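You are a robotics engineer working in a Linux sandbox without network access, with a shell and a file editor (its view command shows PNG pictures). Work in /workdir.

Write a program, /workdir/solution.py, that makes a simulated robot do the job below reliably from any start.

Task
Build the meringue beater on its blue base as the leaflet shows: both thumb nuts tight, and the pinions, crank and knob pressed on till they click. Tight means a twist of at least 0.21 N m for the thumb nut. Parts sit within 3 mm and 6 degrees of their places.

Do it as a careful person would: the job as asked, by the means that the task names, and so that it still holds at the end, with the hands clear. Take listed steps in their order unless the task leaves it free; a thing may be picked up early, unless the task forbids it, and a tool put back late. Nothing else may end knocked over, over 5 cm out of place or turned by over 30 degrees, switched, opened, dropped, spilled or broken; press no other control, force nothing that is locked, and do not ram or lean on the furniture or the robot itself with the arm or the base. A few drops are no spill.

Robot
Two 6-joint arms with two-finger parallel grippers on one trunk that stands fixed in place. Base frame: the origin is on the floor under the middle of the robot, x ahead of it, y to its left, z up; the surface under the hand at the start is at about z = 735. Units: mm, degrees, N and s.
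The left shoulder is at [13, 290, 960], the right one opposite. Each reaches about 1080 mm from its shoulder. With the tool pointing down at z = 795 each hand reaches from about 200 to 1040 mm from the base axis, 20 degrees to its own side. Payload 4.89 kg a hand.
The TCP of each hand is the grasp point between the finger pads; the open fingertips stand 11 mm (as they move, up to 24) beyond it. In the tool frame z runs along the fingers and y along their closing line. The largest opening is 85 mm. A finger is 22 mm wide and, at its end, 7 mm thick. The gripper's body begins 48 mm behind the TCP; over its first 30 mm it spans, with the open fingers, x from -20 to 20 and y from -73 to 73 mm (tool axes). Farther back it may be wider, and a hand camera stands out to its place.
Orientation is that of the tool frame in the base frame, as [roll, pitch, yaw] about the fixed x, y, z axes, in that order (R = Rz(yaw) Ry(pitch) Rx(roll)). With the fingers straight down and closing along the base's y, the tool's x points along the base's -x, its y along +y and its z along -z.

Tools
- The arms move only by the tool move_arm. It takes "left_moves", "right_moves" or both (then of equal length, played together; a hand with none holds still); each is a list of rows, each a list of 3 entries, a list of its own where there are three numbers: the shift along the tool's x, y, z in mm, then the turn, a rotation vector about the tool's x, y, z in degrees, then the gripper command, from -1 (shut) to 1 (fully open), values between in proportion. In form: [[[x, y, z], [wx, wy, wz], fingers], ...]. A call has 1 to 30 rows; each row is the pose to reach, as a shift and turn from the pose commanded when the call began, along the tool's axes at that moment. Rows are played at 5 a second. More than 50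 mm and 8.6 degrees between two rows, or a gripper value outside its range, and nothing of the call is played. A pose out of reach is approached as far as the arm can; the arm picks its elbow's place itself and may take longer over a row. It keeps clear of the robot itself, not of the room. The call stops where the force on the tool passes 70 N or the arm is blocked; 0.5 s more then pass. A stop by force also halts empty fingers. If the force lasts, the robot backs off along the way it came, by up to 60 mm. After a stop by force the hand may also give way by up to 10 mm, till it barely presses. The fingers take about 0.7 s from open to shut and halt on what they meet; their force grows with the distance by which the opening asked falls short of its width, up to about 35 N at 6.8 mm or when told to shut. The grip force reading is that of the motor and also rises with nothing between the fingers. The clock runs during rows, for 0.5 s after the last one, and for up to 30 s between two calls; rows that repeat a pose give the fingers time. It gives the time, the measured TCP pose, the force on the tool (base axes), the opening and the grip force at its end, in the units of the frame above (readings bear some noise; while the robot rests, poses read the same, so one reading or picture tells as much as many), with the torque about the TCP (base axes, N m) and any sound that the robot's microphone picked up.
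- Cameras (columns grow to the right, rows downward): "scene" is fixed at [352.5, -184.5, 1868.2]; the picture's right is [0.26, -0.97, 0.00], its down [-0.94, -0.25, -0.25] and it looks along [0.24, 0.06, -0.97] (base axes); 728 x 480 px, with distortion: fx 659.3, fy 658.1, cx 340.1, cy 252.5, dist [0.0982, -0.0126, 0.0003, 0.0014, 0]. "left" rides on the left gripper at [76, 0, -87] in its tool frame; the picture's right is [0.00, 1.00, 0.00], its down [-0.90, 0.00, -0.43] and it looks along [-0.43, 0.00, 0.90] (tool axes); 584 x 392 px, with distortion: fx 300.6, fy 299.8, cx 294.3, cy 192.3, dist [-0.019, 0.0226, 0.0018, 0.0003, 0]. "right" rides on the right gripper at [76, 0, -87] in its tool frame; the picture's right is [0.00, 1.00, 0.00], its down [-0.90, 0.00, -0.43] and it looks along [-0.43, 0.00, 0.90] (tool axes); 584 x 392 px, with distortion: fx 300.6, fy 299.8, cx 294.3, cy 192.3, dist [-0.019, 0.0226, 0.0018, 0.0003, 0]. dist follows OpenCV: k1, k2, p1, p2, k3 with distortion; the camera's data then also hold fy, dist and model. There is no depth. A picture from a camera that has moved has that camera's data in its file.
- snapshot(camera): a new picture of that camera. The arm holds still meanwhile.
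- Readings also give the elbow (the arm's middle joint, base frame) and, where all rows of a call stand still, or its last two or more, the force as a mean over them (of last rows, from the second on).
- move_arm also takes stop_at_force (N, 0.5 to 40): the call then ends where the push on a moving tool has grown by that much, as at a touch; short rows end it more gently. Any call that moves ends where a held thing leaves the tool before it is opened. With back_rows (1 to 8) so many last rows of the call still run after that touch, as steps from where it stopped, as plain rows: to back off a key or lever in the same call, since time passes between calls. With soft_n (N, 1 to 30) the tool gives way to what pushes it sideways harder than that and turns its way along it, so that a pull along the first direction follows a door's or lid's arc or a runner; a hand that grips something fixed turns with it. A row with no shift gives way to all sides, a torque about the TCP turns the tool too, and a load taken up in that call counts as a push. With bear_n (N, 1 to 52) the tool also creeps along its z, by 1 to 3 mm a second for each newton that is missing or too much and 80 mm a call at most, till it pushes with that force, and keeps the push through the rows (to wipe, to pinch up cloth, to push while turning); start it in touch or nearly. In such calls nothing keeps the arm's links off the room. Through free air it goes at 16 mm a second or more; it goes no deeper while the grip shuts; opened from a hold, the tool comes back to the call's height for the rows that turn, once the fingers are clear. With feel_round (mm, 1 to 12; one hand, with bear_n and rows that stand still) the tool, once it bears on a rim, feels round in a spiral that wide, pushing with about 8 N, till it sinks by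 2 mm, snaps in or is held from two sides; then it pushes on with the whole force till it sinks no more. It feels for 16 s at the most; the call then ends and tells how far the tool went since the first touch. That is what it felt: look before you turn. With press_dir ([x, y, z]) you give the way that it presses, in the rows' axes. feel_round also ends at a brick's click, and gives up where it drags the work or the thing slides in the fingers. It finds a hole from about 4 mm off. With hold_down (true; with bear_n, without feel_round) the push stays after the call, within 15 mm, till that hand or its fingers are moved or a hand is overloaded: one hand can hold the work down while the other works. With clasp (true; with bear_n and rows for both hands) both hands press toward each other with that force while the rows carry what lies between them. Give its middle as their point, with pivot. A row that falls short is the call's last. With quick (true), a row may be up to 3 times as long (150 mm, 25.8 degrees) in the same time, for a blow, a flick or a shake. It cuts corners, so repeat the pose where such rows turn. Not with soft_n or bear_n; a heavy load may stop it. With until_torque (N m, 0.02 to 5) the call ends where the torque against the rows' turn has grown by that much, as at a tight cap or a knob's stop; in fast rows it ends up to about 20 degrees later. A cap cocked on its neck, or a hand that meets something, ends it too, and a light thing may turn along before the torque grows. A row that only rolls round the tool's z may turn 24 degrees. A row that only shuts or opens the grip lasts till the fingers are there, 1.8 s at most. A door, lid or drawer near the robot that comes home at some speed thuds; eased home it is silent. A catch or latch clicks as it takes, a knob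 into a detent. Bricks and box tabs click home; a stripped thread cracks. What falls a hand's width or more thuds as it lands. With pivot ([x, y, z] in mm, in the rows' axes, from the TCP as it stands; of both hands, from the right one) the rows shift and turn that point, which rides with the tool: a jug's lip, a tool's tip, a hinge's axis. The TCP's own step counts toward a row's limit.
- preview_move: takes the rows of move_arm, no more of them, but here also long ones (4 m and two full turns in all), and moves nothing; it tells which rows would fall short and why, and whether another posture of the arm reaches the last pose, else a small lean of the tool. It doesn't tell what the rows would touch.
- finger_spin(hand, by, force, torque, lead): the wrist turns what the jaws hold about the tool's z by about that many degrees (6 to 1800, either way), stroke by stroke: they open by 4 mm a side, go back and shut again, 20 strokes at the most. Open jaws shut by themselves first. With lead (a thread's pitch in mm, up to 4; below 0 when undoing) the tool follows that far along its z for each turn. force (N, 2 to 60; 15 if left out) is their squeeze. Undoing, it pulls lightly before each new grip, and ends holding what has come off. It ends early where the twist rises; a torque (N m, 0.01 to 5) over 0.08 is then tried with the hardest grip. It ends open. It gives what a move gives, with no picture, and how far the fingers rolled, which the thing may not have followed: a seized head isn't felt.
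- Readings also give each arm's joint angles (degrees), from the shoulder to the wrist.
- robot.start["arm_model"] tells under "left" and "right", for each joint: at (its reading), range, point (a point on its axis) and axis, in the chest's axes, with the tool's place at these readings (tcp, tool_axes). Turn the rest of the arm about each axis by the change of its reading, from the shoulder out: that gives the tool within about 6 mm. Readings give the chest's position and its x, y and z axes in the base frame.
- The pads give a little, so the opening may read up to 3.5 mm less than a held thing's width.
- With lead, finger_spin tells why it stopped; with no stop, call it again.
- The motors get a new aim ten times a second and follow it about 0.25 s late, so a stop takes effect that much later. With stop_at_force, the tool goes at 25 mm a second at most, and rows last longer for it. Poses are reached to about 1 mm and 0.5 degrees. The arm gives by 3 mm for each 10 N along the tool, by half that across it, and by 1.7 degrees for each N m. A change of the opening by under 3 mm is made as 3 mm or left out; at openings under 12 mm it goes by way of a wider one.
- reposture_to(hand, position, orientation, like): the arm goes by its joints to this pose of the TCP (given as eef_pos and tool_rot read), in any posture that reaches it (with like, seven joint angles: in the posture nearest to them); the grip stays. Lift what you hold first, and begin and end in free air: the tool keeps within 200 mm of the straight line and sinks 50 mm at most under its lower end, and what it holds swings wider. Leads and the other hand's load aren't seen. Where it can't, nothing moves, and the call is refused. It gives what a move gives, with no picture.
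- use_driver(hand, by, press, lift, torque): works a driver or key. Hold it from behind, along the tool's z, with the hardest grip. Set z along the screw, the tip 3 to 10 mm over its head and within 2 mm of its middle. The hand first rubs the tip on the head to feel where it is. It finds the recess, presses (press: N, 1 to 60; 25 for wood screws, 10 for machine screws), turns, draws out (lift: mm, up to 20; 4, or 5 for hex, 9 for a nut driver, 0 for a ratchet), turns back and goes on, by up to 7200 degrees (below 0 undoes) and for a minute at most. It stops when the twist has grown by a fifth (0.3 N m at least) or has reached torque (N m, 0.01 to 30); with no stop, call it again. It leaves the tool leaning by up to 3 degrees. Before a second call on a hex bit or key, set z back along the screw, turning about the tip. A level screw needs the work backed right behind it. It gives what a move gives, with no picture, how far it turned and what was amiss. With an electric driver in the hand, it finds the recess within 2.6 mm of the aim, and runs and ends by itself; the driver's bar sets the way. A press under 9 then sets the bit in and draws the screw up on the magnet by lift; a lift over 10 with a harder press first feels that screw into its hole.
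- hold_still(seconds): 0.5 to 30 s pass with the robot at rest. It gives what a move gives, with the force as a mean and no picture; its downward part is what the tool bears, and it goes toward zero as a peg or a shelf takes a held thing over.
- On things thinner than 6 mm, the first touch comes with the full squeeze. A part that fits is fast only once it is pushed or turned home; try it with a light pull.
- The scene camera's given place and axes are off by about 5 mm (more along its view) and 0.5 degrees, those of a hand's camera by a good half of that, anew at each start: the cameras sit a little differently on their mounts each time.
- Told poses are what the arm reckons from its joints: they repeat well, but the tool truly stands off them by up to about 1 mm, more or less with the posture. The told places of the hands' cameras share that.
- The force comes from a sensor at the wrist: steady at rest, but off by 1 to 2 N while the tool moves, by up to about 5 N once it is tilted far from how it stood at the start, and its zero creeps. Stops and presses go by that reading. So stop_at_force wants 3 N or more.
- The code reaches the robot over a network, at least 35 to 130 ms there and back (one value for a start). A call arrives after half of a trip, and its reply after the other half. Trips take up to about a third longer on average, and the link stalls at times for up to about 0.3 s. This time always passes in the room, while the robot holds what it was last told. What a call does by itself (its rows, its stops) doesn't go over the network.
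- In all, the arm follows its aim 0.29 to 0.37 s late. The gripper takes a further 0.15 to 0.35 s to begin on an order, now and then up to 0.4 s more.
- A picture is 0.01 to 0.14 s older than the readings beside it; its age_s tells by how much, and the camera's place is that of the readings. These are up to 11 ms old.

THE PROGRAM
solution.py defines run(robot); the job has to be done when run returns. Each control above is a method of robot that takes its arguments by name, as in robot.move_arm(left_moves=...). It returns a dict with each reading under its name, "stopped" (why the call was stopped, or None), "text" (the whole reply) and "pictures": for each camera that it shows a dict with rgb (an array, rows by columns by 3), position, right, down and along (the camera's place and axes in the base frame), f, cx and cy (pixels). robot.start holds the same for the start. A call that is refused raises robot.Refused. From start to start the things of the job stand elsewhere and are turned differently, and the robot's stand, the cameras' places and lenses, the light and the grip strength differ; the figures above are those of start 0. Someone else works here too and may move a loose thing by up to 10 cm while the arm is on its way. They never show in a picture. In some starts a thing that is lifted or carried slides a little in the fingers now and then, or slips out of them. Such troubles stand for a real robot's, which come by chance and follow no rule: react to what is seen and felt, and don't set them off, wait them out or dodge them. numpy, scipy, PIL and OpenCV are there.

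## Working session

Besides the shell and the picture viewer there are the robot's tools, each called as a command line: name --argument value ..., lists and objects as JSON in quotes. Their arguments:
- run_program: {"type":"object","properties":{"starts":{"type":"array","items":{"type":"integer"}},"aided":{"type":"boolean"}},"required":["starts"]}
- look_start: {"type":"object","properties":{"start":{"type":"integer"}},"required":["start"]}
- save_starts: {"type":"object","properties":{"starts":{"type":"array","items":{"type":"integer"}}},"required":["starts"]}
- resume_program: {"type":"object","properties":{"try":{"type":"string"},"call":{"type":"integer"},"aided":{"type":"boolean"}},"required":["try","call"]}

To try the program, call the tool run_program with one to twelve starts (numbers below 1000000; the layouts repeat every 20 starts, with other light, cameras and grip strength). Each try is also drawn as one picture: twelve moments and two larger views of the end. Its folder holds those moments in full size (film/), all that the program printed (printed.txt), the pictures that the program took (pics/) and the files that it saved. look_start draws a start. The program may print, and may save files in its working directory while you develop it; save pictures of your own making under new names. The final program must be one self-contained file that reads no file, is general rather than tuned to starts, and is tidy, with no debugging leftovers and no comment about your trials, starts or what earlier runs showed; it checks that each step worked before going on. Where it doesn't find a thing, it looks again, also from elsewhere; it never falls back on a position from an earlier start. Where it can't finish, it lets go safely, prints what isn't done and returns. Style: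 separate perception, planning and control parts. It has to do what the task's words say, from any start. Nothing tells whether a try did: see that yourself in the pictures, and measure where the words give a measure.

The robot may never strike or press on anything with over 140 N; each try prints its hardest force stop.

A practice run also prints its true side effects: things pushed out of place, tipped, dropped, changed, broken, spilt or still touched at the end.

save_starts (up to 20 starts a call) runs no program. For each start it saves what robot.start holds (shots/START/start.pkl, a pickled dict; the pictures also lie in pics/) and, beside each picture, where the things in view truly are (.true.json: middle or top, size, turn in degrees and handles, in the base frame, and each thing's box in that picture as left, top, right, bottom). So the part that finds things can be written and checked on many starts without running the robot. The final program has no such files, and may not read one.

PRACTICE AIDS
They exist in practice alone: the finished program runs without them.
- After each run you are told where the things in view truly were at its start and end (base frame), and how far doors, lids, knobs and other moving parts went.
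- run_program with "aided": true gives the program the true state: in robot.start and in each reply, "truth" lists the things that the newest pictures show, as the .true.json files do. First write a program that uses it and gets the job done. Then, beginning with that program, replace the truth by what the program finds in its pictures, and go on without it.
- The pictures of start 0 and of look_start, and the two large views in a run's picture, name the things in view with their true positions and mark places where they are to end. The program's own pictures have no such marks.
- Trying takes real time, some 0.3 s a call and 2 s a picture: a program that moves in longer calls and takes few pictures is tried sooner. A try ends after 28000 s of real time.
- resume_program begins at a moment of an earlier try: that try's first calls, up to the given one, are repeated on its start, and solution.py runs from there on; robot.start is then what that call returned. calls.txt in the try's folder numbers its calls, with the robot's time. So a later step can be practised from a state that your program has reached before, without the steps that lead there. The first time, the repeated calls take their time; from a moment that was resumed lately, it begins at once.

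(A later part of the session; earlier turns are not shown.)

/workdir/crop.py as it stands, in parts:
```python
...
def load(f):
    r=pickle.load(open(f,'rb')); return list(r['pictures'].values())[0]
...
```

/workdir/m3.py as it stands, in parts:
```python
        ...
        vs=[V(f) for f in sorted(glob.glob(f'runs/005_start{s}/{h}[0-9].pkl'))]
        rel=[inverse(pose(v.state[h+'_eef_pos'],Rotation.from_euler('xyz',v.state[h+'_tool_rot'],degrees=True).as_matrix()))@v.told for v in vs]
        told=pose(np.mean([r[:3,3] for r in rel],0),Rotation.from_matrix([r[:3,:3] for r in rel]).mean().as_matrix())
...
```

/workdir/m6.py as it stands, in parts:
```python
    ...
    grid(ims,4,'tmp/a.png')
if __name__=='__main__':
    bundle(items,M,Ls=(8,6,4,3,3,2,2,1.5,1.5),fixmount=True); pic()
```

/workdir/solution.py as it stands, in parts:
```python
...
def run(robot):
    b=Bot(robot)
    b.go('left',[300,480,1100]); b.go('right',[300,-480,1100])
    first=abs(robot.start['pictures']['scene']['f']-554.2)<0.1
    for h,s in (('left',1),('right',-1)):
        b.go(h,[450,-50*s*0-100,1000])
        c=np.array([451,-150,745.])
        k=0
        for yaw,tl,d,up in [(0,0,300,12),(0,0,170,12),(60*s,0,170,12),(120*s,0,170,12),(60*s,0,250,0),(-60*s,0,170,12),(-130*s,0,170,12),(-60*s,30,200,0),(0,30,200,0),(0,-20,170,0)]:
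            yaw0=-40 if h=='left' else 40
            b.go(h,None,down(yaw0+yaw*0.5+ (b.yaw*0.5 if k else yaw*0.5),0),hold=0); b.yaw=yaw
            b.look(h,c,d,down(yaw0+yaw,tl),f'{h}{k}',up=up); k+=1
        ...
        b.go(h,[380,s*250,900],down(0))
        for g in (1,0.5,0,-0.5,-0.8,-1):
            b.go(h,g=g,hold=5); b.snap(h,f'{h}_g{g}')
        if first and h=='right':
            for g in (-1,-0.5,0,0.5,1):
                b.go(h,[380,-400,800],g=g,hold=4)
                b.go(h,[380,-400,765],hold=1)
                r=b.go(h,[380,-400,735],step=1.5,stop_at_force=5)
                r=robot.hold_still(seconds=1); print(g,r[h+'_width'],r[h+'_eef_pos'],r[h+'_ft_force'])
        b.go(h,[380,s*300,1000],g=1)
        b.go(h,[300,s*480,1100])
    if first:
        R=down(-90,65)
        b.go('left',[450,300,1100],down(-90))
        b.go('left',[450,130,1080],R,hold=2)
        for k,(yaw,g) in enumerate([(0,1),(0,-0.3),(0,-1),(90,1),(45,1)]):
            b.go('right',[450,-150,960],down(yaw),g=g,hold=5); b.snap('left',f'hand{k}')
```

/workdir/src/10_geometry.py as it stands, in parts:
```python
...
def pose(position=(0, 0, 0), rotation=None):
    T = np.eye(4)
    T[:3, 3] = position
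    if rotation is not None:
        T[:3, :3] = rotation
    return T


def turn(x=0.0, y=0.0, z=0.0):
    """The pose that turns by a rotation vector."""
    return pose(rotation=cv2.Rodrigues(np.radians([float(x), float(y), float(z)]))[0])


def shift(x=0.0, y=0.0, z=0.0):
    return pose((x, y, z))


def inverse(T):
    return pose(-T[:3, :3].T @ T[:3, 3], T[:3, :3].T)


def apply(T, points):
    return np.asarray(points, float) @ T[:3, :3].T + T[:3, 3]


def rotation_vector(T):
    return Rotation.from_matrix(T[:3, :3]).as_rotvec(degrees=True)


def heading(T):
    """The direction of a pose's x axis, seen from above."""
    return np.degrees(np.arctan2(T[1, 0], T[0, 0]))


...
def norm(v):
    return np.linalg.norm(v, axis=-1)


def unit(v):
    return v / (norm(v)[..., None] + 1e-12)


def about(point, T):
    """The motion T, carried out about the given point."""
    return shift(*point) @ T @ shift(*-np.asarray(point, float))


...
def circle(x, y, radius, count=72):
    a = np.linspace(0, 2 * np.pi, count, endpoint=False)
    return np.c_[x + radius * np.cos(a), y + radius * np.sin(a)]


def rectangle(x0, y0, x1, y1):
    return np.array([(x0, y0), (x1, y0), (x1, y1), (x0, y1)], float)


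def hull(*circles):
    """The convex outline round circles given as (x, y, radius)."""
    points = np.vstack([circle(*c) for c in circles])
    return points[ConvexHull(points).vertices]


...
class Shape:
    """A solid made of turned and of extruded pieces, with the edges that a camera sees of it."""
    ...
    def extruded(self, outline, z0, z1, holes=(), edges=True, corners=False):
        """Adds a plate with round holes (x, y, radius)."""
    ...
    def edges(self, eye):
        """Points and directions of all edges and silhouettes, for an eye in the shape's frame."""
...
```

View /workdir/tmp/a.png

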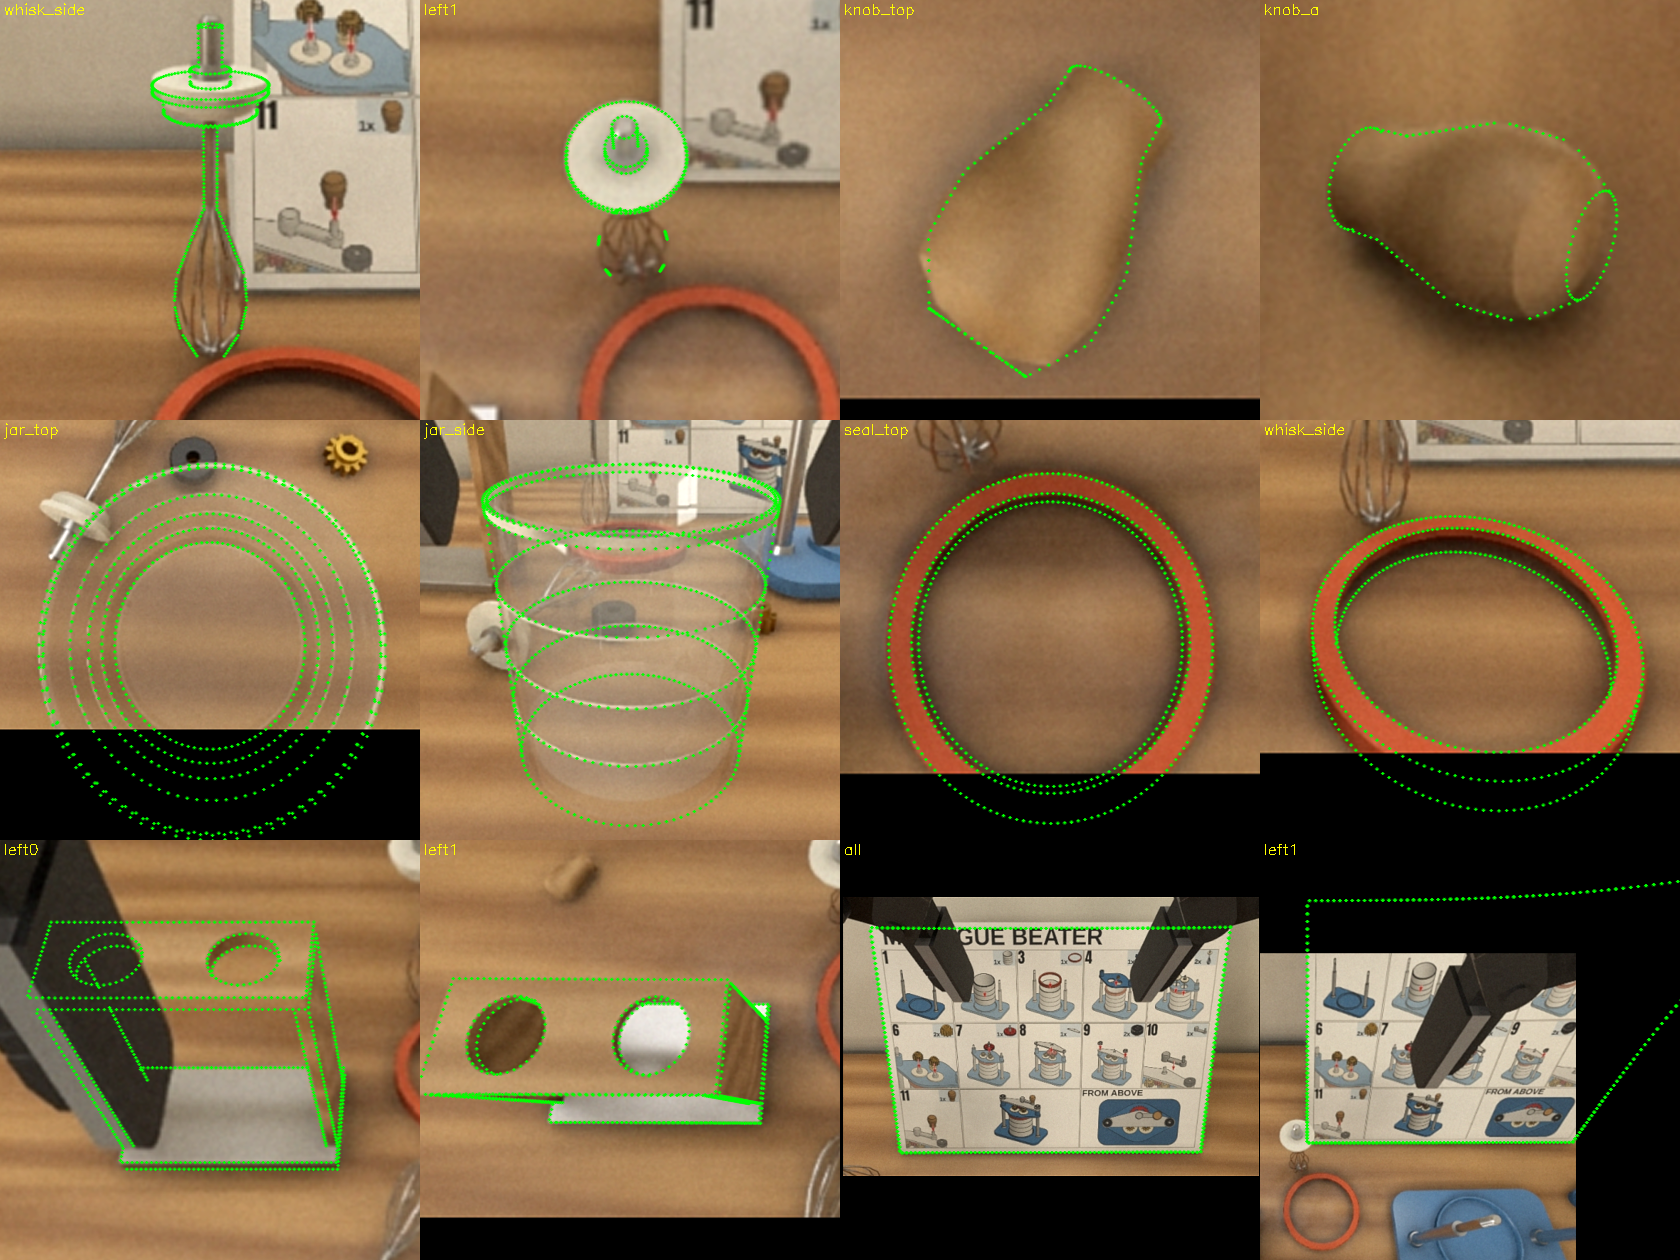

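```bash
cd /workdir
cat > src/20_parts.py <<'EOF'
# ----------------------------------------------------------------------------
# The things of the job. A part's frame has its origin under its axis, with z
# up, x along the line of the posts and y toward the back as it sits in the
# finished beater.
# ----------------------------------------------------------------------------

POST_X = 82.0
WHISK_X, WHISK_Y = 21.0, -12.0
GEAR_Y = 19.7
CRANK_THROW = 48.0
RACK_HOLE_X = 34.0
PAD_WIDTH, PAD_LENGTH, PAD_THICKNESS = 22.0, 37.5, 7.5
FULL_OPENING = 85.2


def fingertip(opening):
    """How far the fingertips stand beyond the TCP."""
    return float(np.interp(opening, [0, 10, 21, 32, 43, 54, 64, 75, 85.3],
                           [24.1, 24.4, 24.2, 23.4, 22.1, 20.2, 17.8, 14.6, 10.9]))


@dataclass(eq=False)
class Grip:
    """A way to hold a part."""
    held: np.ndarray        # the part's pose in the tool frame
    width: float
    opening: float          # of the jaws on the way in and out
    lean: float             # of the tool, from the part's axis


def grips(point, width, depth, leans, closing=90.0, room=16.0, flips=(0,)):
    """Grips on a point of a part, which lies `depth` inside the fingertips."""
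    result = []
    for flip in flips:
        for lean in leans:
            tool = shift(*point) @ turn(z=closing - 90 + flip) @ turn(y=180 + lean)
            tool = tool @ shift(z=depth - fingertip(width))
            result.append(Grip(inverse(tool), width, min(width + room, FULL_OPENING), abs(lean)))
    return result


@dataclass(eq=False)
class Rest:
    """A way in which a part stays on the bench."""
    pose: np.ndarray        # above a point of the bench
    level: float            # the height at which its colour shows
    period: float = 360.0   # it looks the same after this turn; 0 where it is round
    usual: bool = True      # whether it is expected before anything has fallen


@dataclass(eq=False)
class Kind:
    name: str
    shape: Shape
    colour: str
    rests: list
    count: int = 1
    round: bool = False
    grips: list = field(default_factory=list)


def lying(shape, roll):
    """The pose in which a shape rests on the bench once it is turned by `roll`."""
    x, y, _ = apply(roll, shape.middle)
    return shift(-x, -y, -apply(roll, shape.skin)[:, 2].min()) @ roll


def teeth(count, root, tip):
    middle = (root + tip) / 2
    tooth = np.array([(root, -1.58), (middle, -1.58), (tip, -0.8), (tip, 0.8), (middle, 1.58), (root, 1.58)])
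    return np.vstack([tooth @ turn(z=360 * k / count)[:2, :2].T for k in range(count)])


def base_kind():
    shape = Shape(3.0).extruded(hull(*[(i * 80, j * 40, 26) for i in (1, -1) for j in (1, -1)]), 0, 12)
    shape.turned([(51.3, 12), (54, 12), (54, 16), (51.3, 16)], rims=(1, 2, 3), sides=False)
    for x in (POST_X, -POST_X):
        shape.turned([(0, 12), (9, 12), (9, 18), (7, 18), (7, 129), (4, 129), (4, 187), (0, 187)],
                     rims=(1, 2, 4), x=x)
    return Kind('base', shape, 'blue', [Rest(pose(), 11, 180)])


def jar_kind():
    shape = Shape(3.0).turned([(0, 0), (49.5, 0), (50, 112), (47.5, 112), (47, 4), (0, 4)], sides=False)
    for z, radius in ((30.6, 49.5), (55.6, 49.5), (81.7, 49.5), (110.5, 49.5)):
        shape.line(circle(0, 0, radius), z)
    return Kind('jar', shape, 'glass', [Rest(pose(), 110.5, 0)], round=True,
                grips=grips((0, 48.7, 100), 3, 14, (0, 15, -15, 30, -30), room=22, flips=(0, 180)))


def seal_kind():
    shape = Shape(2.5).turned([(45.5, 7), (50.5, 7), (50.5, 0), (53, 0), (53, 12), (45.5, 12)],
                              rims=(0, 3, 4, 5))
    return Kind('seal', shape, 'red', [Rest(pose(), 11, 0)], round=True,
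                grips=grips((0, 49.3, 9), 7.5, 5, (0, 15, -15, 30, -30), room=14, flips=(0, 180)))


def deck_kind():
    outline = hull((POST_X, 0, 13), (-POST_X, 0, 13), (0, 0, 56.5))
    shape = Shape(2.5).extruded(outline, 0, 8, [(x, WHISK_Y, 17.5) for x in (WHISK_X, -WHISK_X)])
    for x in (POST_X, -POST_X):
        shape.turned([(5.7, 8), (10.5, 8), (10.5, 34), (5.7, 34)], rims=(1, 2, 3), x=x)
    shape.turned([(5.2, 8), (8.3, 8), (8.3, 18), (5.2, 18)], rims=(1, 2, 3), y=GEAR_Y)
    return Kind('deck', shape, 'blue', [Rest(pose(), 7)],
                grips=grips((0, GEAR_Y, 14), 16.6, 5, (0,), closing=0, flips=(0, 180))
                + grips((0, GEAR_Y, 14), 16.6, 3.5, (15, -15), closing=0, flips=(0, 180)))


def whisk_kind():
    shape = Shape(1.5).turned([(0, 0), (6, 1), (13, 14), (15, 27), (13.7, 39), (3, 68), (0, 68)], sides=False)
    shape.turned([(0, 68), (2.5, 68), (2.5, 107.5), (15.3, 107.5), (16.6, 109), (16.6, 115.5), (20.1, 115.5),
                  (20.1, 118.3), (7, 118.3), (7, 123.3), (4, 123.3), (4, 138.6), (2.8, 140), (0, 140)],
                 rims=(3, 6, 7, 8, 9, 11))
    return Kind('whisk', shape, 'white', [Rest(pose(), 117, 0), Rest(lying(shape, turn(y=86.7)), 20)], 2, True,
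                grips((0, 0, 132), 8, 7, (0,)) + grips((0, 0, 132), 8, 5, (15, -15, 30, -30))
                + grips((0, 0, 132), 8, 3.5, (45, -45)) + grips((0, 0, 90), 5, 8, (90, -90, 70, -70, 110, -110)))


def pinion_kind():
    shape = Shape(0.8).extruded(teeth(11, 7.7, 12.35), 0, 10, [(0, 0, 4.7)])
    shape.turned([(4.7, 10), (8, 10), (8, 16), (4.7, 16)], rims=(2, 3))
    return Kind('pinion', shape, 'yellow', [Rest(pose(), 9, 360 / 11)], 2, True,
                grips((0, 0, 9), 21, 6, (0,)) + grips((0, 0, 9), 21, 3.5, (15, -15))
                + grips((0, 0, 9), 21, 1.5, (30, -30)))


def gear_kind():
    holes = [(x, y, 4.25) for x, y in circle(0, 0, 15.47, 6)]
    shape = Shape(1.2).extruded(teeth(30, 25.25, 29.2), 15.6, 24.2, holes)
    shape.turned([(0, 0), (4, 0), (4, 15.6), (0, 15.6)])
    shape.turned([(0, 24.2), (5.5, 24.2), (5.5, 41.6), (3.53, 42.6), (3.53, 55), (2.5, 56), (0, 56)], rims=(1, 2, 4))
    return Kind('gear', shape, 'red', [Rest(pose(), 23, 60)], round=True,
                grips=grips((0, 0, 35), 11, 8, (0,)) + grips((0, 0, 35), 11, 5.5, (15, -15))
                + grips((0, 0, 35), 11, 3.5, (30, -30)))


def bridge_kind():
    outline = hull((POST_X, 0, 12.1), (-POST_X, 0, 12.1), (0, GEAR_Y, 15.8))
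    shape = Shape(2.0).extruded(outline, 0, 6, [(POST_X, 0, 5.75), (-POST_X, 0, 5.75), (0, GEAR_Y, 6.4)])
    return Kind('bridge', shape, 'white', [Rest(shift(z=16), 21)],
                grips=grips((0, 11.7, 3), 47.6, 4, (0,), flips=(0, 180))
                + grips((0, 11.7, 3), 47.6, 2.5, (15, -15), flips=(0, 180)))


def nut_kind():
    shape = Shape(1.0).turned([(3.9, 0), (7, 0), (7, 6), (13.8, 6), (13.8, 15.2), (13, 16), (3.9, 16)], rims=(3, 4, 6))
    return Kind('nut', shape, 'dark', [Rest(pose(), 15, 0)], 2, True,
                grips((0, 0, 11), 27.6, 6, (0,)) + grips((0, 0, 11), 27.6, 4.5, (15, -15))
                + grips((0, 0, 11), 27.6, 3, (30, -30)))


def crank_kind():
    shape = Shape(1.0).turned([(4.4, 0), (10, 0), (10, 19), (8.6, 20), (0, 20)], rims=(0, 1, 2))
    shape.extruded(rectangle(8.7, -5.1, CRANK_THROW - 6.2, 5.1), 0, 7.8)
    shape.turned([(0, 0), (8, 0), (8, 9), (2.4, 9), (2.4, 26), (0, 26)], rims=(1, 2, 4), x=CRANK_THROW)
    sides = [Rest(lying(shape, turn(x=90 * s) @ turn(z=-2.4 * s)), 10) for s in (1, -1)]
    return Kind('crank', shape, 'white', sides + [Rest(pose(), 7)],
                grips=grips((0, 0, 11), 20, 7.5, (0,), flips=(0, 180))
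                + grips((0, 0, 11), 20, 5, (15, -15), flips=(0, 180))
                + grips((23, 0, 7), 66, -1.5, (45, -45), closing=0, flips=(0, 180)))


def knob_kind():
    shape = Shape(1.0).turned([(3, 0), (8, 0), (8, 6), (12.2, 19), (12.5, 24), (12, 30), (8, 36), (0, 36)],
                              rims=(0, 1, 6))
    return Kind('knob', shape, 'wood', [Rest(lying(shape, turn(y=80)), 12), Rest(pose(), 24, 0)], round=True,
                grips=grips((0, 0, 24), 25, 10, (0, 15, -15)) + grips((0, 0, 24), 25, 4, (45, -45))
                + grips((0, 0, 24), 25, 6, (80, -80, 60, -60, 100, -100)))


def rack_kind():
    shape = Shape(4.0).extruded(rectangle(-67.5, -38, 67.5, 38), 0, 7)
    shape.extruded(rectangle(-67.5, -26, 67.5, 26), 122, 130, [(x, 0, 17.7) for x in (RACK_HOLE_X, -RACK_HOLE_X)])
    for x in (-67.5, 60.5):
        shape.extruded(rectangle(x, -26, x + 7, 26), 7, 122, edges=False, corners=True)
    return Kind('rack', shape, 'white', [Rest(pose(), 6, 180)])


def block_kind():
    shape = Shape(2.0).extruded(rectangle(-23, -23, 23, 23), 0, 18, [(0, 0, 4.5)])
    return Kind('block', shape, 'wood', [Rest(pose(), 17, 90)])


def bridge_rest_kind():
    shape = Shape(3.0).extruded(rectangle(-104, -15, 104, 27), 0, 5)
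    for x in (-61, 49):
        shape.extruded(rectangle(x, -15, x + 12, 27), 5, 16)
    return Kind('bridge rest', shape, 'wood', [Rest(pose(), 4)])


def leaflet_kind():
    shape = Shape(8.0).extruded(rectangle(-210.5, 0, 210.5, 300), -3, 0)
    return Kind('leaflet', shape, 'white', [Rest(shift(z=4.5) @ turn(x=60), 4)])


BASE, JAR, SEAL, DECK, WHISK = base_kind(), jar_kind(), seal_kind(), deck_kind(), whisk_kind()
PINION, GEAR, BRIDGE, NUT = pinion_kind(), gear_kind(), bridge_kind(), nut_kind()
CRANK, KNOB, RACK, BLOCK = crank_kind(), knob_kind(), rack_kind(), block_kind()
BRIDGE_REST, LEAFLET = bridge_rest_kind(), leaflet_kind()


@dataclass(eq=False)
class Body:
    """A thing and where it is believed to be."""
    kind: Kind
    pose: np.ndarray
    built_in: bool = False

    @property
    def middle(self):
        return apply(self.pose, self.kind.shape.middle)

    def distance(self, points, reach=np.inf):
        return self.kind.shape.distance(apply(inverse(self.pose), points), reach)


@lru_cache(maxsize=None)
def fingers_kind(opening):
    """Both fingers as they hide things from the hand's camera; see FINGER_FRAME."""
    shape, y, tip = Shape(), opening / 2, fingertip(opening)
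    pad = rectangle(y, tip - PAD_LENGTH, y + PAD_THICKNESS, tip)
    bone = rectangle(y + 6, tip - 40, y + 14, tip - 6)
    links = np.array([(y - 1, tip - 42), (y + 14, tip - 37), (y + 34, tip - 45), (76, -92), (8, -92), (2, -62)])
    for outline, half in ((pad, 11), (bone, 8), (links, 19)):
        shape.extruded(outline, -half, half, edges=False)
        shape.extruded((outline * (-1, 1))[::-1], -half, half, edges=False)
    return Kind('fingers', shape, 'dark', [])


FINGER_FRAME = pose(rotation=[[0, 0, 1], [1, 0, 0], [0, 1, 0]])
EOF
cat > src/30_vision.py <<'EOF'
# ----------------------------------------------------------------------------
# Perception, part 1: fitting the edges of a known shape to pictures
# ----------------------------------------------------------------------------

NOMINAL_MOUNT = shift(76, 0, -87) @ turn(-19.97, -20.0, 88.41)
RAY_STEPS = np.r_[np.arange(0.9, 10, 0.9), np.arange(10, 50, 2.5), np.arange(50, 230, 5)]


class Picture:
    """A picture from a hand's camera, with the camera's true pose."""

    def __init__(self, data, camera, fingers=None):
        self.data, self.camera, self.fingers = data, camera, fingers
        rgb = data['rgb'].astype(np.float32)
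        self.height, self.width = rgb.shape[:2]
        self.image = cv2.GaussianBlur(rgb, (0, 0), 0.7) * np.float32(110 / max(np.median(rgb[:220]), 20))

    @property
    def eye(self):
        return self.camera[:3, 3]

    def project(self, points):
        local = (points - self.eye) @ self.camera[:3, :3]
        depth = np.maximum(local[..., 2], 1.0)
        x, y = np.clip(local[..., 0] / depth, -2, 2), np.clip(local[..., 1] / depth, -2, 2)
        k1, k2, p1, p2, k3 = self.data['dist']
        r = x * x + y * y
        scale = 1 + r * (k1 + r * (k2 + r * k3))
        return np.stack([self.data['cx'] + self.data['f'] * (x * scale + 2 * p1 * x * y + p2 * (r + 2 * x * x)),
                         self.data['cy'] + self.data['fy'] * (y * scale + p1 * (r + 2 * y * y) + 2 * p2 * x * y)], -1)

    def contains(self, pixels, margin=3):
        return ((pixels >= margin) & (pixels <= (self.width - 1 - margin, self.height - 1 - margin))).all(-1)

    def sample(self, layer, pixels, how=cv2.INTER_LINEAR):
        pixels = np.asarray(pixels, np.float32)
        return cv2.remap(layer, pixels[..., 0], pixels[..., 1], how, borderMode=cv2.BORDER_REPLICATE)

    def visible(self, points, bodies, graze=0.3):
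        """Which points lie in the picture and behind neither the fingers nor the given bodies."""
        seen = self.contains(self.project(points))
        sight = unit(self.eye - points)
        for body in [self.fingers] + list(bodies):
            if body is None or body.kind is JAR:
                continue
            low, high = body.kind.shape.bounds
            offset = body.middle - points
            along = np.maximum((offset * sight).sum(1), 0)
            near = seen & (norm(offset - sight * along[:, None]) < norm(high - low) / 2)
            if near.any():
                steps = RAY_STEPS
                if body is self.fingers:
                    steps = np.maximum(norm(self.eye - points[near])[:, None] - np.arange(40, 175, 2.0), 0.9)
                rays = points[near, None] + sight[near, None] * steps[..., None]
                depth = body.distance(rays.reshape(-1, 3), 1.0).reshape(near.sum(), -1).min(1)
                seen[near] = depth > (0.4 if body is self.fingers else -graze)
        return seen

    @cached_property
    def ridges(self):
        """Thin bright lines, as on the jar."""
        bright = self.image[..., 1:].mean(2)
        return bright - cv2.morphologyEx(bright, cv2.MORPH_OPEN, np.ones((7, 7), np.uint8))

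    @cached_property
    def directions(self):
        """At each pixel, the doubled direction of an edge there, as a vector of length below one."""
        gx, gy = (cv2.Sobel(self.image, cv2.CV_32F, *order) / 8 for order in ((1, 0), (0, 1)))
        xx, yy, xy = (cv2.GaussianBlur((a * b).sum(2), (0, 0), 0.7) for a, b in ((gx, gx), (gy, gy), (gx, gy)))
        return np.dstack([xx - yy, 2 * xy]) / (xx + yy + 30)[..., None]

    def normals(self, points, tangents):
        pixels = self.project(points)
        along = unit(self.project(points + 0.1 * tangents) - pixels)
        return pixels, along[:, ::-1] * (1, -1)

    def find_edges(self, pixels, normals, reach, ridge=False):
        """How far along each normal the best edge lies, and a weight for it."""
        offsets = np.arange(-reach - 1, reach + 1.01, 0.25)
        line = pixels[:, None] + normals[:, None] * offsets[:, None]
        side = normals[:, None, ::-1] * (0.7, -0.7)
        layer = self.ridges if ridge else self.image
        profile = sum(self.sample(layer, line + k * side, cv2.INTER_CUBIC) for k in (-1, 0, 1)) / 3
        strength = profile[:, 2:-2] if ridge else norm(profile[:, 4:] - profile[:, :-4])
        offsets = offsets[3:-3]
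        before, here, after = strength[:, :-2], strength[:, 1:-1], strength[:, 2:]
        merit = np.where((here >= before) & (here > after), np.minimum(here, 25 + here / 4), 0)
        merit = merit * np.exp(-(offsets / reach) ** 2)
        rows, best = np.arange(len(pixels)), merit.argmax(1)
        a, b, c = before[rows, best], here[rows, best], after[rows, best]
        offset = offsets[best] + 0.125 * (a - c) / np.minimum(a - 2 * b + c, -1e-6)
        return np.clip(offset, -reach, reach), (merit[rows, best] > 4) * np.minimum(b / 20, 1)


def outline_in(picture, kind, T, others=(), limit=600):
    """Those edge points of a thing at T that the picture shows, and their directions, in its own frame."""
    points, tangents = kind.shape.edges(apply(inverse(T), picture.eye))
    keep = np.unique(np.linspace(0, len(points) - 1, min(len(points), limit)).astype(int))
    points, tangents = points[keep], tangents[keep]
    seen = picture.visible(apply(T, points), [Body(kind, T)] + list(others))
    return points[seen], tangents[seen]


def edge_rows(picture, points, tangents, centre, reach, ridge=False):
    """Least-squares rows: how a shift and a turn about `centre` would move points onto their edges."""
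    pixels, normals = picture.normals(points, tangents)
    offset, weight = picture.find_edges(pixels, normals, reach, ridge)
    slope = np.stack([((picture.project(points + 0.05 * axis) - pixels) * normals).sum(1) / 0.05
                      for axis in np.eye(3)], 1)
    return np.c_[slope, np.radians(np.cross(points - centre, slope))], offset, weight


def robust_step(rows, offset, weight, reach, stiffness, pull):
    """The step that best meets the edges, outliers aside, against a prior that pulls back."""
    step = np.zeros(6)
    for width in (reach, reach / 2, reach / 3):
        w = weight / (1 + ((offset - rows @ step) / width) ** 2) ** 2 / 0.7 ** 2
        step = np.linalg.solve(rows.T @ (rows * w[:, None]) + stiffness, rows.T @ (w * offset) + stiffness @ pull)
    return step


def fit(bodies, pictures, freedom, others=(), reaches=(4, 3, 2, 1.5, 1.5), axes=np.eye(3), centre=None):
    """The motion that best lays the bodies, as one rigid group, on the pictures' edges.

    freedom: how far they may be off, as three shifts and three turns along `axes`."""
    frame = np.kron(np.eye(2), axes)
    stiffness = frame @ np.diag(1 / np.maximum(freedom, 1e-3) ** 2) @ frame.T
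    centre = bodies[0].middle if centre is None else centre
    motion, outlines = pose(), []
    for index, reach in enumerate(reaches):
        if index % 2 == 0:
            moved = [Body(b.kind, motion @ b.pose) for b in bodies]
            outlines = [(picture, body, *outline_in(picture, body.kind, now.pose,
                                                    [b for b in moved if b is not now] + list(others)))
                        for picture in pictures for body, now in zip(bodies, moved)]
        here = apply(motion, centre)
        found = [edge_rows(picture, apply(motion @ body.pose, points), tangents @ (motion @ body.pose)[:3, :3].T,
                           here, reach, body.kind is JAR)
                 for picture, body, points, tangents in outlines if len(points)]
        if not found:
            break
        pull = -np.r_[here - centre, rotation_vector(motion)]
        step = robust_step(*(np.concatenate(column) for column in zip(*found)), reach, stiffness, pull)
        motion = shift(*step[:3]) @ about(here, turn(*step[3:])) @ motion
    return motion


def edge_scores(picture, kind, T, others=(), shifts=np.zeros((1, 3)), blur=0.0, limit=600):
    """How well the picture's edges bear out the thing at each shift from T, and from how many points."""
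    points, tangents = outline_in(picture, kind, T, others, limit)
    if len(points) < 8:
        return np.zeros(len(shifts)), 0
    points = apply(T, points)
    pixels, normals = picture.normals(points, tangents @ T[:3, :3].T)
    slopes = np.stack([picture.project(points + axis) - pixels for axis in np.eye(3)])
    pixels = pixels + np.tensordot(shifts, slopes, 1)
    layer = picture.ridges if kind is JAR else picture.directions
    values = picture.sample(cv2.GaussianBlur(layer, (0, 0), blur) if blur else layer, pixels)
    if kind is JAR:
        return (values / (values + 10)).mean(1), len(points)
    nx, ny = normals.T
    return (values[..., 0] * (nx * nx - ny * ny) + values[..., 1] * 2 * nx * ny).mean(1), len(points)


def support(kind, T, pictures, others=()):
    """How well the pictures bear out the thing at T: about 0 where it is not, up to 1."""
    found = [edge_scores(picture, kind, T, others) for picture in pictures]
    return sum(score[0] * count for score, count in found) / (sum(count for _, count in found) + 10)


def search(kind, T, pictures, others, radius, turns=(0,), step=1.5, keep=1):
    """The best poses among level shifts and turns of T, by the pictures' edges."""
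    grid = np.arange(-int(radius / step), int(radius / step) + 1) * step
    shifts = np.array([(x, y, 0) for x in grid for y in grid if np.hypot(x, y) <= radius + 1e-6])
    results = []
    for angle in turns:
        turned = about(apply(T, kind.shape.middle), turn(z=angle)) @ T
        found = [edge_scores(picture, kind, turned, others, shifts, 0.8, 260) for picture in pictures]
        scores = sum(score * count for score, count in found) / (sum(count for _, count in found) + 10)
        results.append((scores.max(), shift(*shifts[scores.argmax()]) @ turned))
    return [T for _, T in sorted(results, key=lambda result: -result[0])[:keep]]


def pad_edges():
    """Points and directions of the edges of the fully open finger pads, in the tool frame."""
    segments = [((11, 43.96, -24), (11, 43.96, 6)), ((11, 49.04, -24), (11, 49.04, 0)),
                ((-11, 42.56, -22), (-11, 42.56, 5)), ((-6, 42.56, 10.93), (6, 42.56, 10.93)),
                ((11, 44.6, 7.28), (11, 48.4, 7.28)), ((11, 44.6, -26.59), (11, 48.4, -26.59))]
    points, tangents = [], []
    for segment, count in zip(segments, (16, 14, 16, 10, 8, 8)):
        for side in (1, -1):
            a, b = np.array(segment) * (1, side, 1)
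            points.append(np.linspace(a, b, count))
            tangents.append(np.tile(unit(b - a), (count, 1)))
    return np.vstack(points), np.vstack(tangents)


def find_mount(shots):
    """The camera's true pose on its hand, from how the open finger pads show in its pictures."""
    data = dict(shots[0], rgb=np.mean([shot['rgb'] for shot in shots], axis=0))
    picture = Picture(data, NOMINAL_MOUNT)
    points, tangents = pad_edges()
    stiffness = np.diag(1 / np.array([4, 4, 4, 0.3, 0.3, 0.3]) ** 2)
    best = (-1.0, NOMINAL_MOUNT)
    for depth in (0, -5, 5, -10, 10):
        picture.camera = NOMINAL_MOUNT @ shift(z=depth)
        for reach in (14, 10, 6, 4, 2, 1.5, 1.5, 1.5):
            rows, offset, weight = edge_rows(picture, points, tangents, picture.eye, reach)
            pull = np.r_[picture.eye - NOMINAL_MOUNT[:3, 3], rotation_vector(picture.camera @ inverse(NOMINAL_MOUNT))]
            step = robust_step(rows, offset, 4 * weight, reach, stiffness, pull)
            picture.camera = shift(*-step[:3]) @ about(picture.eye, turn(*-step[3:])) @ picture.camera
        best = max(best, (float((weight * (np.abs(offset) < 0.4)).mean()), picture.camera), key=lambda b: b[0])
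    return best[1]
EOF
cat > build.py <<'EOF'
import glob, sys, re
def source(final=False, upto='99'):
    parts=[open(f).read().rstrip('\n') for f in sorted(glob.glob('/workdir/src/*.py')) if f.split('/')[-1][:2]<=upto]
    text='\n\n\n'.join(parts)+'\n'
    if final:
        text=re.sub(r'\n*# ?BEGINDEV.*?# ?ENDDEV\n','\n',text,flags=re.S)
        text=''.join(l for l in text.splitlines(True) if not l.rstrip().endswith('#DEV'))
    return text
if __name__=='__main__':
    text=source('--final' in sys.argv)
    extra=[a for a in sys.argv[1:] if a.endswith('.py')]
    for f in extra: text+='\n\n'+open(f).read()
    open('/workdir/solution.py','w').write(text); compile(text,'solution.py','exec'); print(len(text.splitlines()),'lines')
EOF
cat > dv.py <<'EOF'
"""dev: load the sources + drawing helpers"""
import os; os.environ.setdefault('OMP_NUM_THREADS','1'); os.environ.setdefault('OPENBLAS_NUM_THREADS','1')
import pickle, glob, time, json, build
open('/workdir/tmp/src_all.py','w').write(build.source())
exec(compile(open('/workdir/tmp/src_all.py').read(),'/workdir/tmp/src_all.py','exec'))
np.set_printoptions(precision=2,suppress=True,linewidth=170)
def tool_of(s,h): return pose(s[h+'_eef_pos'],Rotation.from_euler('xyz',s[h+'_tool_rot'],degrees=True).as_matrix())
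def load_views(files):
    R=[pickle.load(open(f,'rb')) for f in files]; out=[]; M={}
    for h in ('left','right'):
        sh=[r['pictures'][h] for r in R if h in r['pictures'] and r['state'][h+'_width']>84]
        if sh: M[h]=find_mount(sh)
    for f,r in zip(files,R):
        h,p=list(r['pictures'].items())[0]; T=tool_of(r['state'],h)
        v=Picture(p,T@M[h],Body(fingers_kind(round(r['state'][h+'_width'])),T@FINGER_FRAME)); v.name=f.split('/')[-1][:-4]; v.truth=r.get('truth'); v.hand=h; out.append(v)
    return out
def show(v,bodies,half=None,size=400,c=None,gain=1.2,others=(),label=''):
    if half is None:
        s=-size/v.height; M=np.array([[s,0,-s*v.width],[0,s,size]]); dims=(int(-s*v.width),size)
    else:
        c=bodies[0].middle if c is None else np.array(c,float); u=v.project(c); d=(c-v.eye)@v.camera[:3,2]
        s=-size/(2*half*v.data['f']/d); M=np.array([[s,0,size/2-s*u[0]],[0,s,size/2-s*u[1]]]); dims=(size,size)
    im=np.clip(cv2.warpAffine(v.data['rgb'][:,:,::-1],M,dims,flags=cv2.INTER_CUBIC)*gain,0,255).astype(np.uint8)
    for b in bodies:
        P,_=outline_in(v,b.kind,b.pose,[o for o in list(bodies)+list(others) if o is not b],2000)
        for q in v.project(apply(b.pose,P))*s+M[:,2]: cv2.circle(im,tuple(np.round(q*8).astype(int)),6,(0,255,0),-1,cv2.LINE_AA,3)
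    cv2.putText(im,getattr(v,'name','')+' '+label,(3,14),0,0.45,(0,255,255),1)
    return im
def grid(ims,n,out='/workdir/tmp/a.png'):
    ims=list(ims)
    while len(ims)%n: ims.append(np.zeros_like(ims[0]))
    cv2.imwrite(out,np.vstack([np.hstack(ims[i:i+n]) for i in range(0,len(ims),n)]))
EOF
cat > t1.py <<'EOF'
from dv import *
t=time.time(); vs={v.name:v for v in load_views(sorted(glob.glob('runs/003_start0/*.pkl')))}; print('load',time.time()-t)
ims=[]
for kind,xy,names,half in [(NUT,(521,-8),'nut_top nut_0',20),(PINION,(565,-131),'pinion_top pinion_-10',18),(GEAR,(525,-447),'gear_top gear_0',36),(CRANK,(410,-201),'crank_top crank_0',42),(KNOB,(816,394),'knob_top knob_a',28),(JAR,(477,150),'jar_top jar_side',80),(SEAL,(720,150),'seal_top whisk_side',70),(BLOCK,(537,-225),'bridge_0 pinion_top',40)]:
    P=[vs[n] for n in names.split()]; t=time.time(); res=[]
    for rest in kind.rests:
        turns=np.arange(0,rest.period,min(10,rest.period/8)) if rest.period else (0,)
        for T in search(kind,shift(xy[0]+3,xy[1]-4,735)@rest.pose,P,[],9,turns,keep=2):
            T=fit([Body(kind,T)],P,np.array([5,5,1,.2,.2,10]))@T; res.append((support(kind,T,P),T))
    res.sort(key=lambda r:-r[0]); T=res[0][1]
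    print(kind.name,Body(kind,T).middle,round(heading(T),1),np.array([r[0] for r in res]),round(time.time()-t,2))
    ims.append(show(P[1],[Body(kind,T)],half,330))
grid(ims,4)
EOF
python3 t1.py
```

```text
load 0.29817652702331543
nut [521.84  -9.   743.02] -3.7 [0.78] 0.08
pinion [ 564.95 -131.57  743.05] 22.9 [0.49 0.49] 0.21
gear [ 525.49 -447.47  762.3 ] 31.3 [0.43 0.36] 0.26
crank [ 409.73 -200.99  743.47] 50.4 [0.56 0.27 0.19 0.18 0.07 0.06] 1.38
knob [817.13 393.07 746.04] 141.2 [0.3 0.3 0.1] 0.36
jar [477.65 149.78 790.75] -0.2 [0.47] 0.05
seal [720.63 150.48 741.31] -1.2 [0.89] 0.08
block [ 537.15 -225.42  744.08] -0.1 [0.7 0.7] 0.09
```

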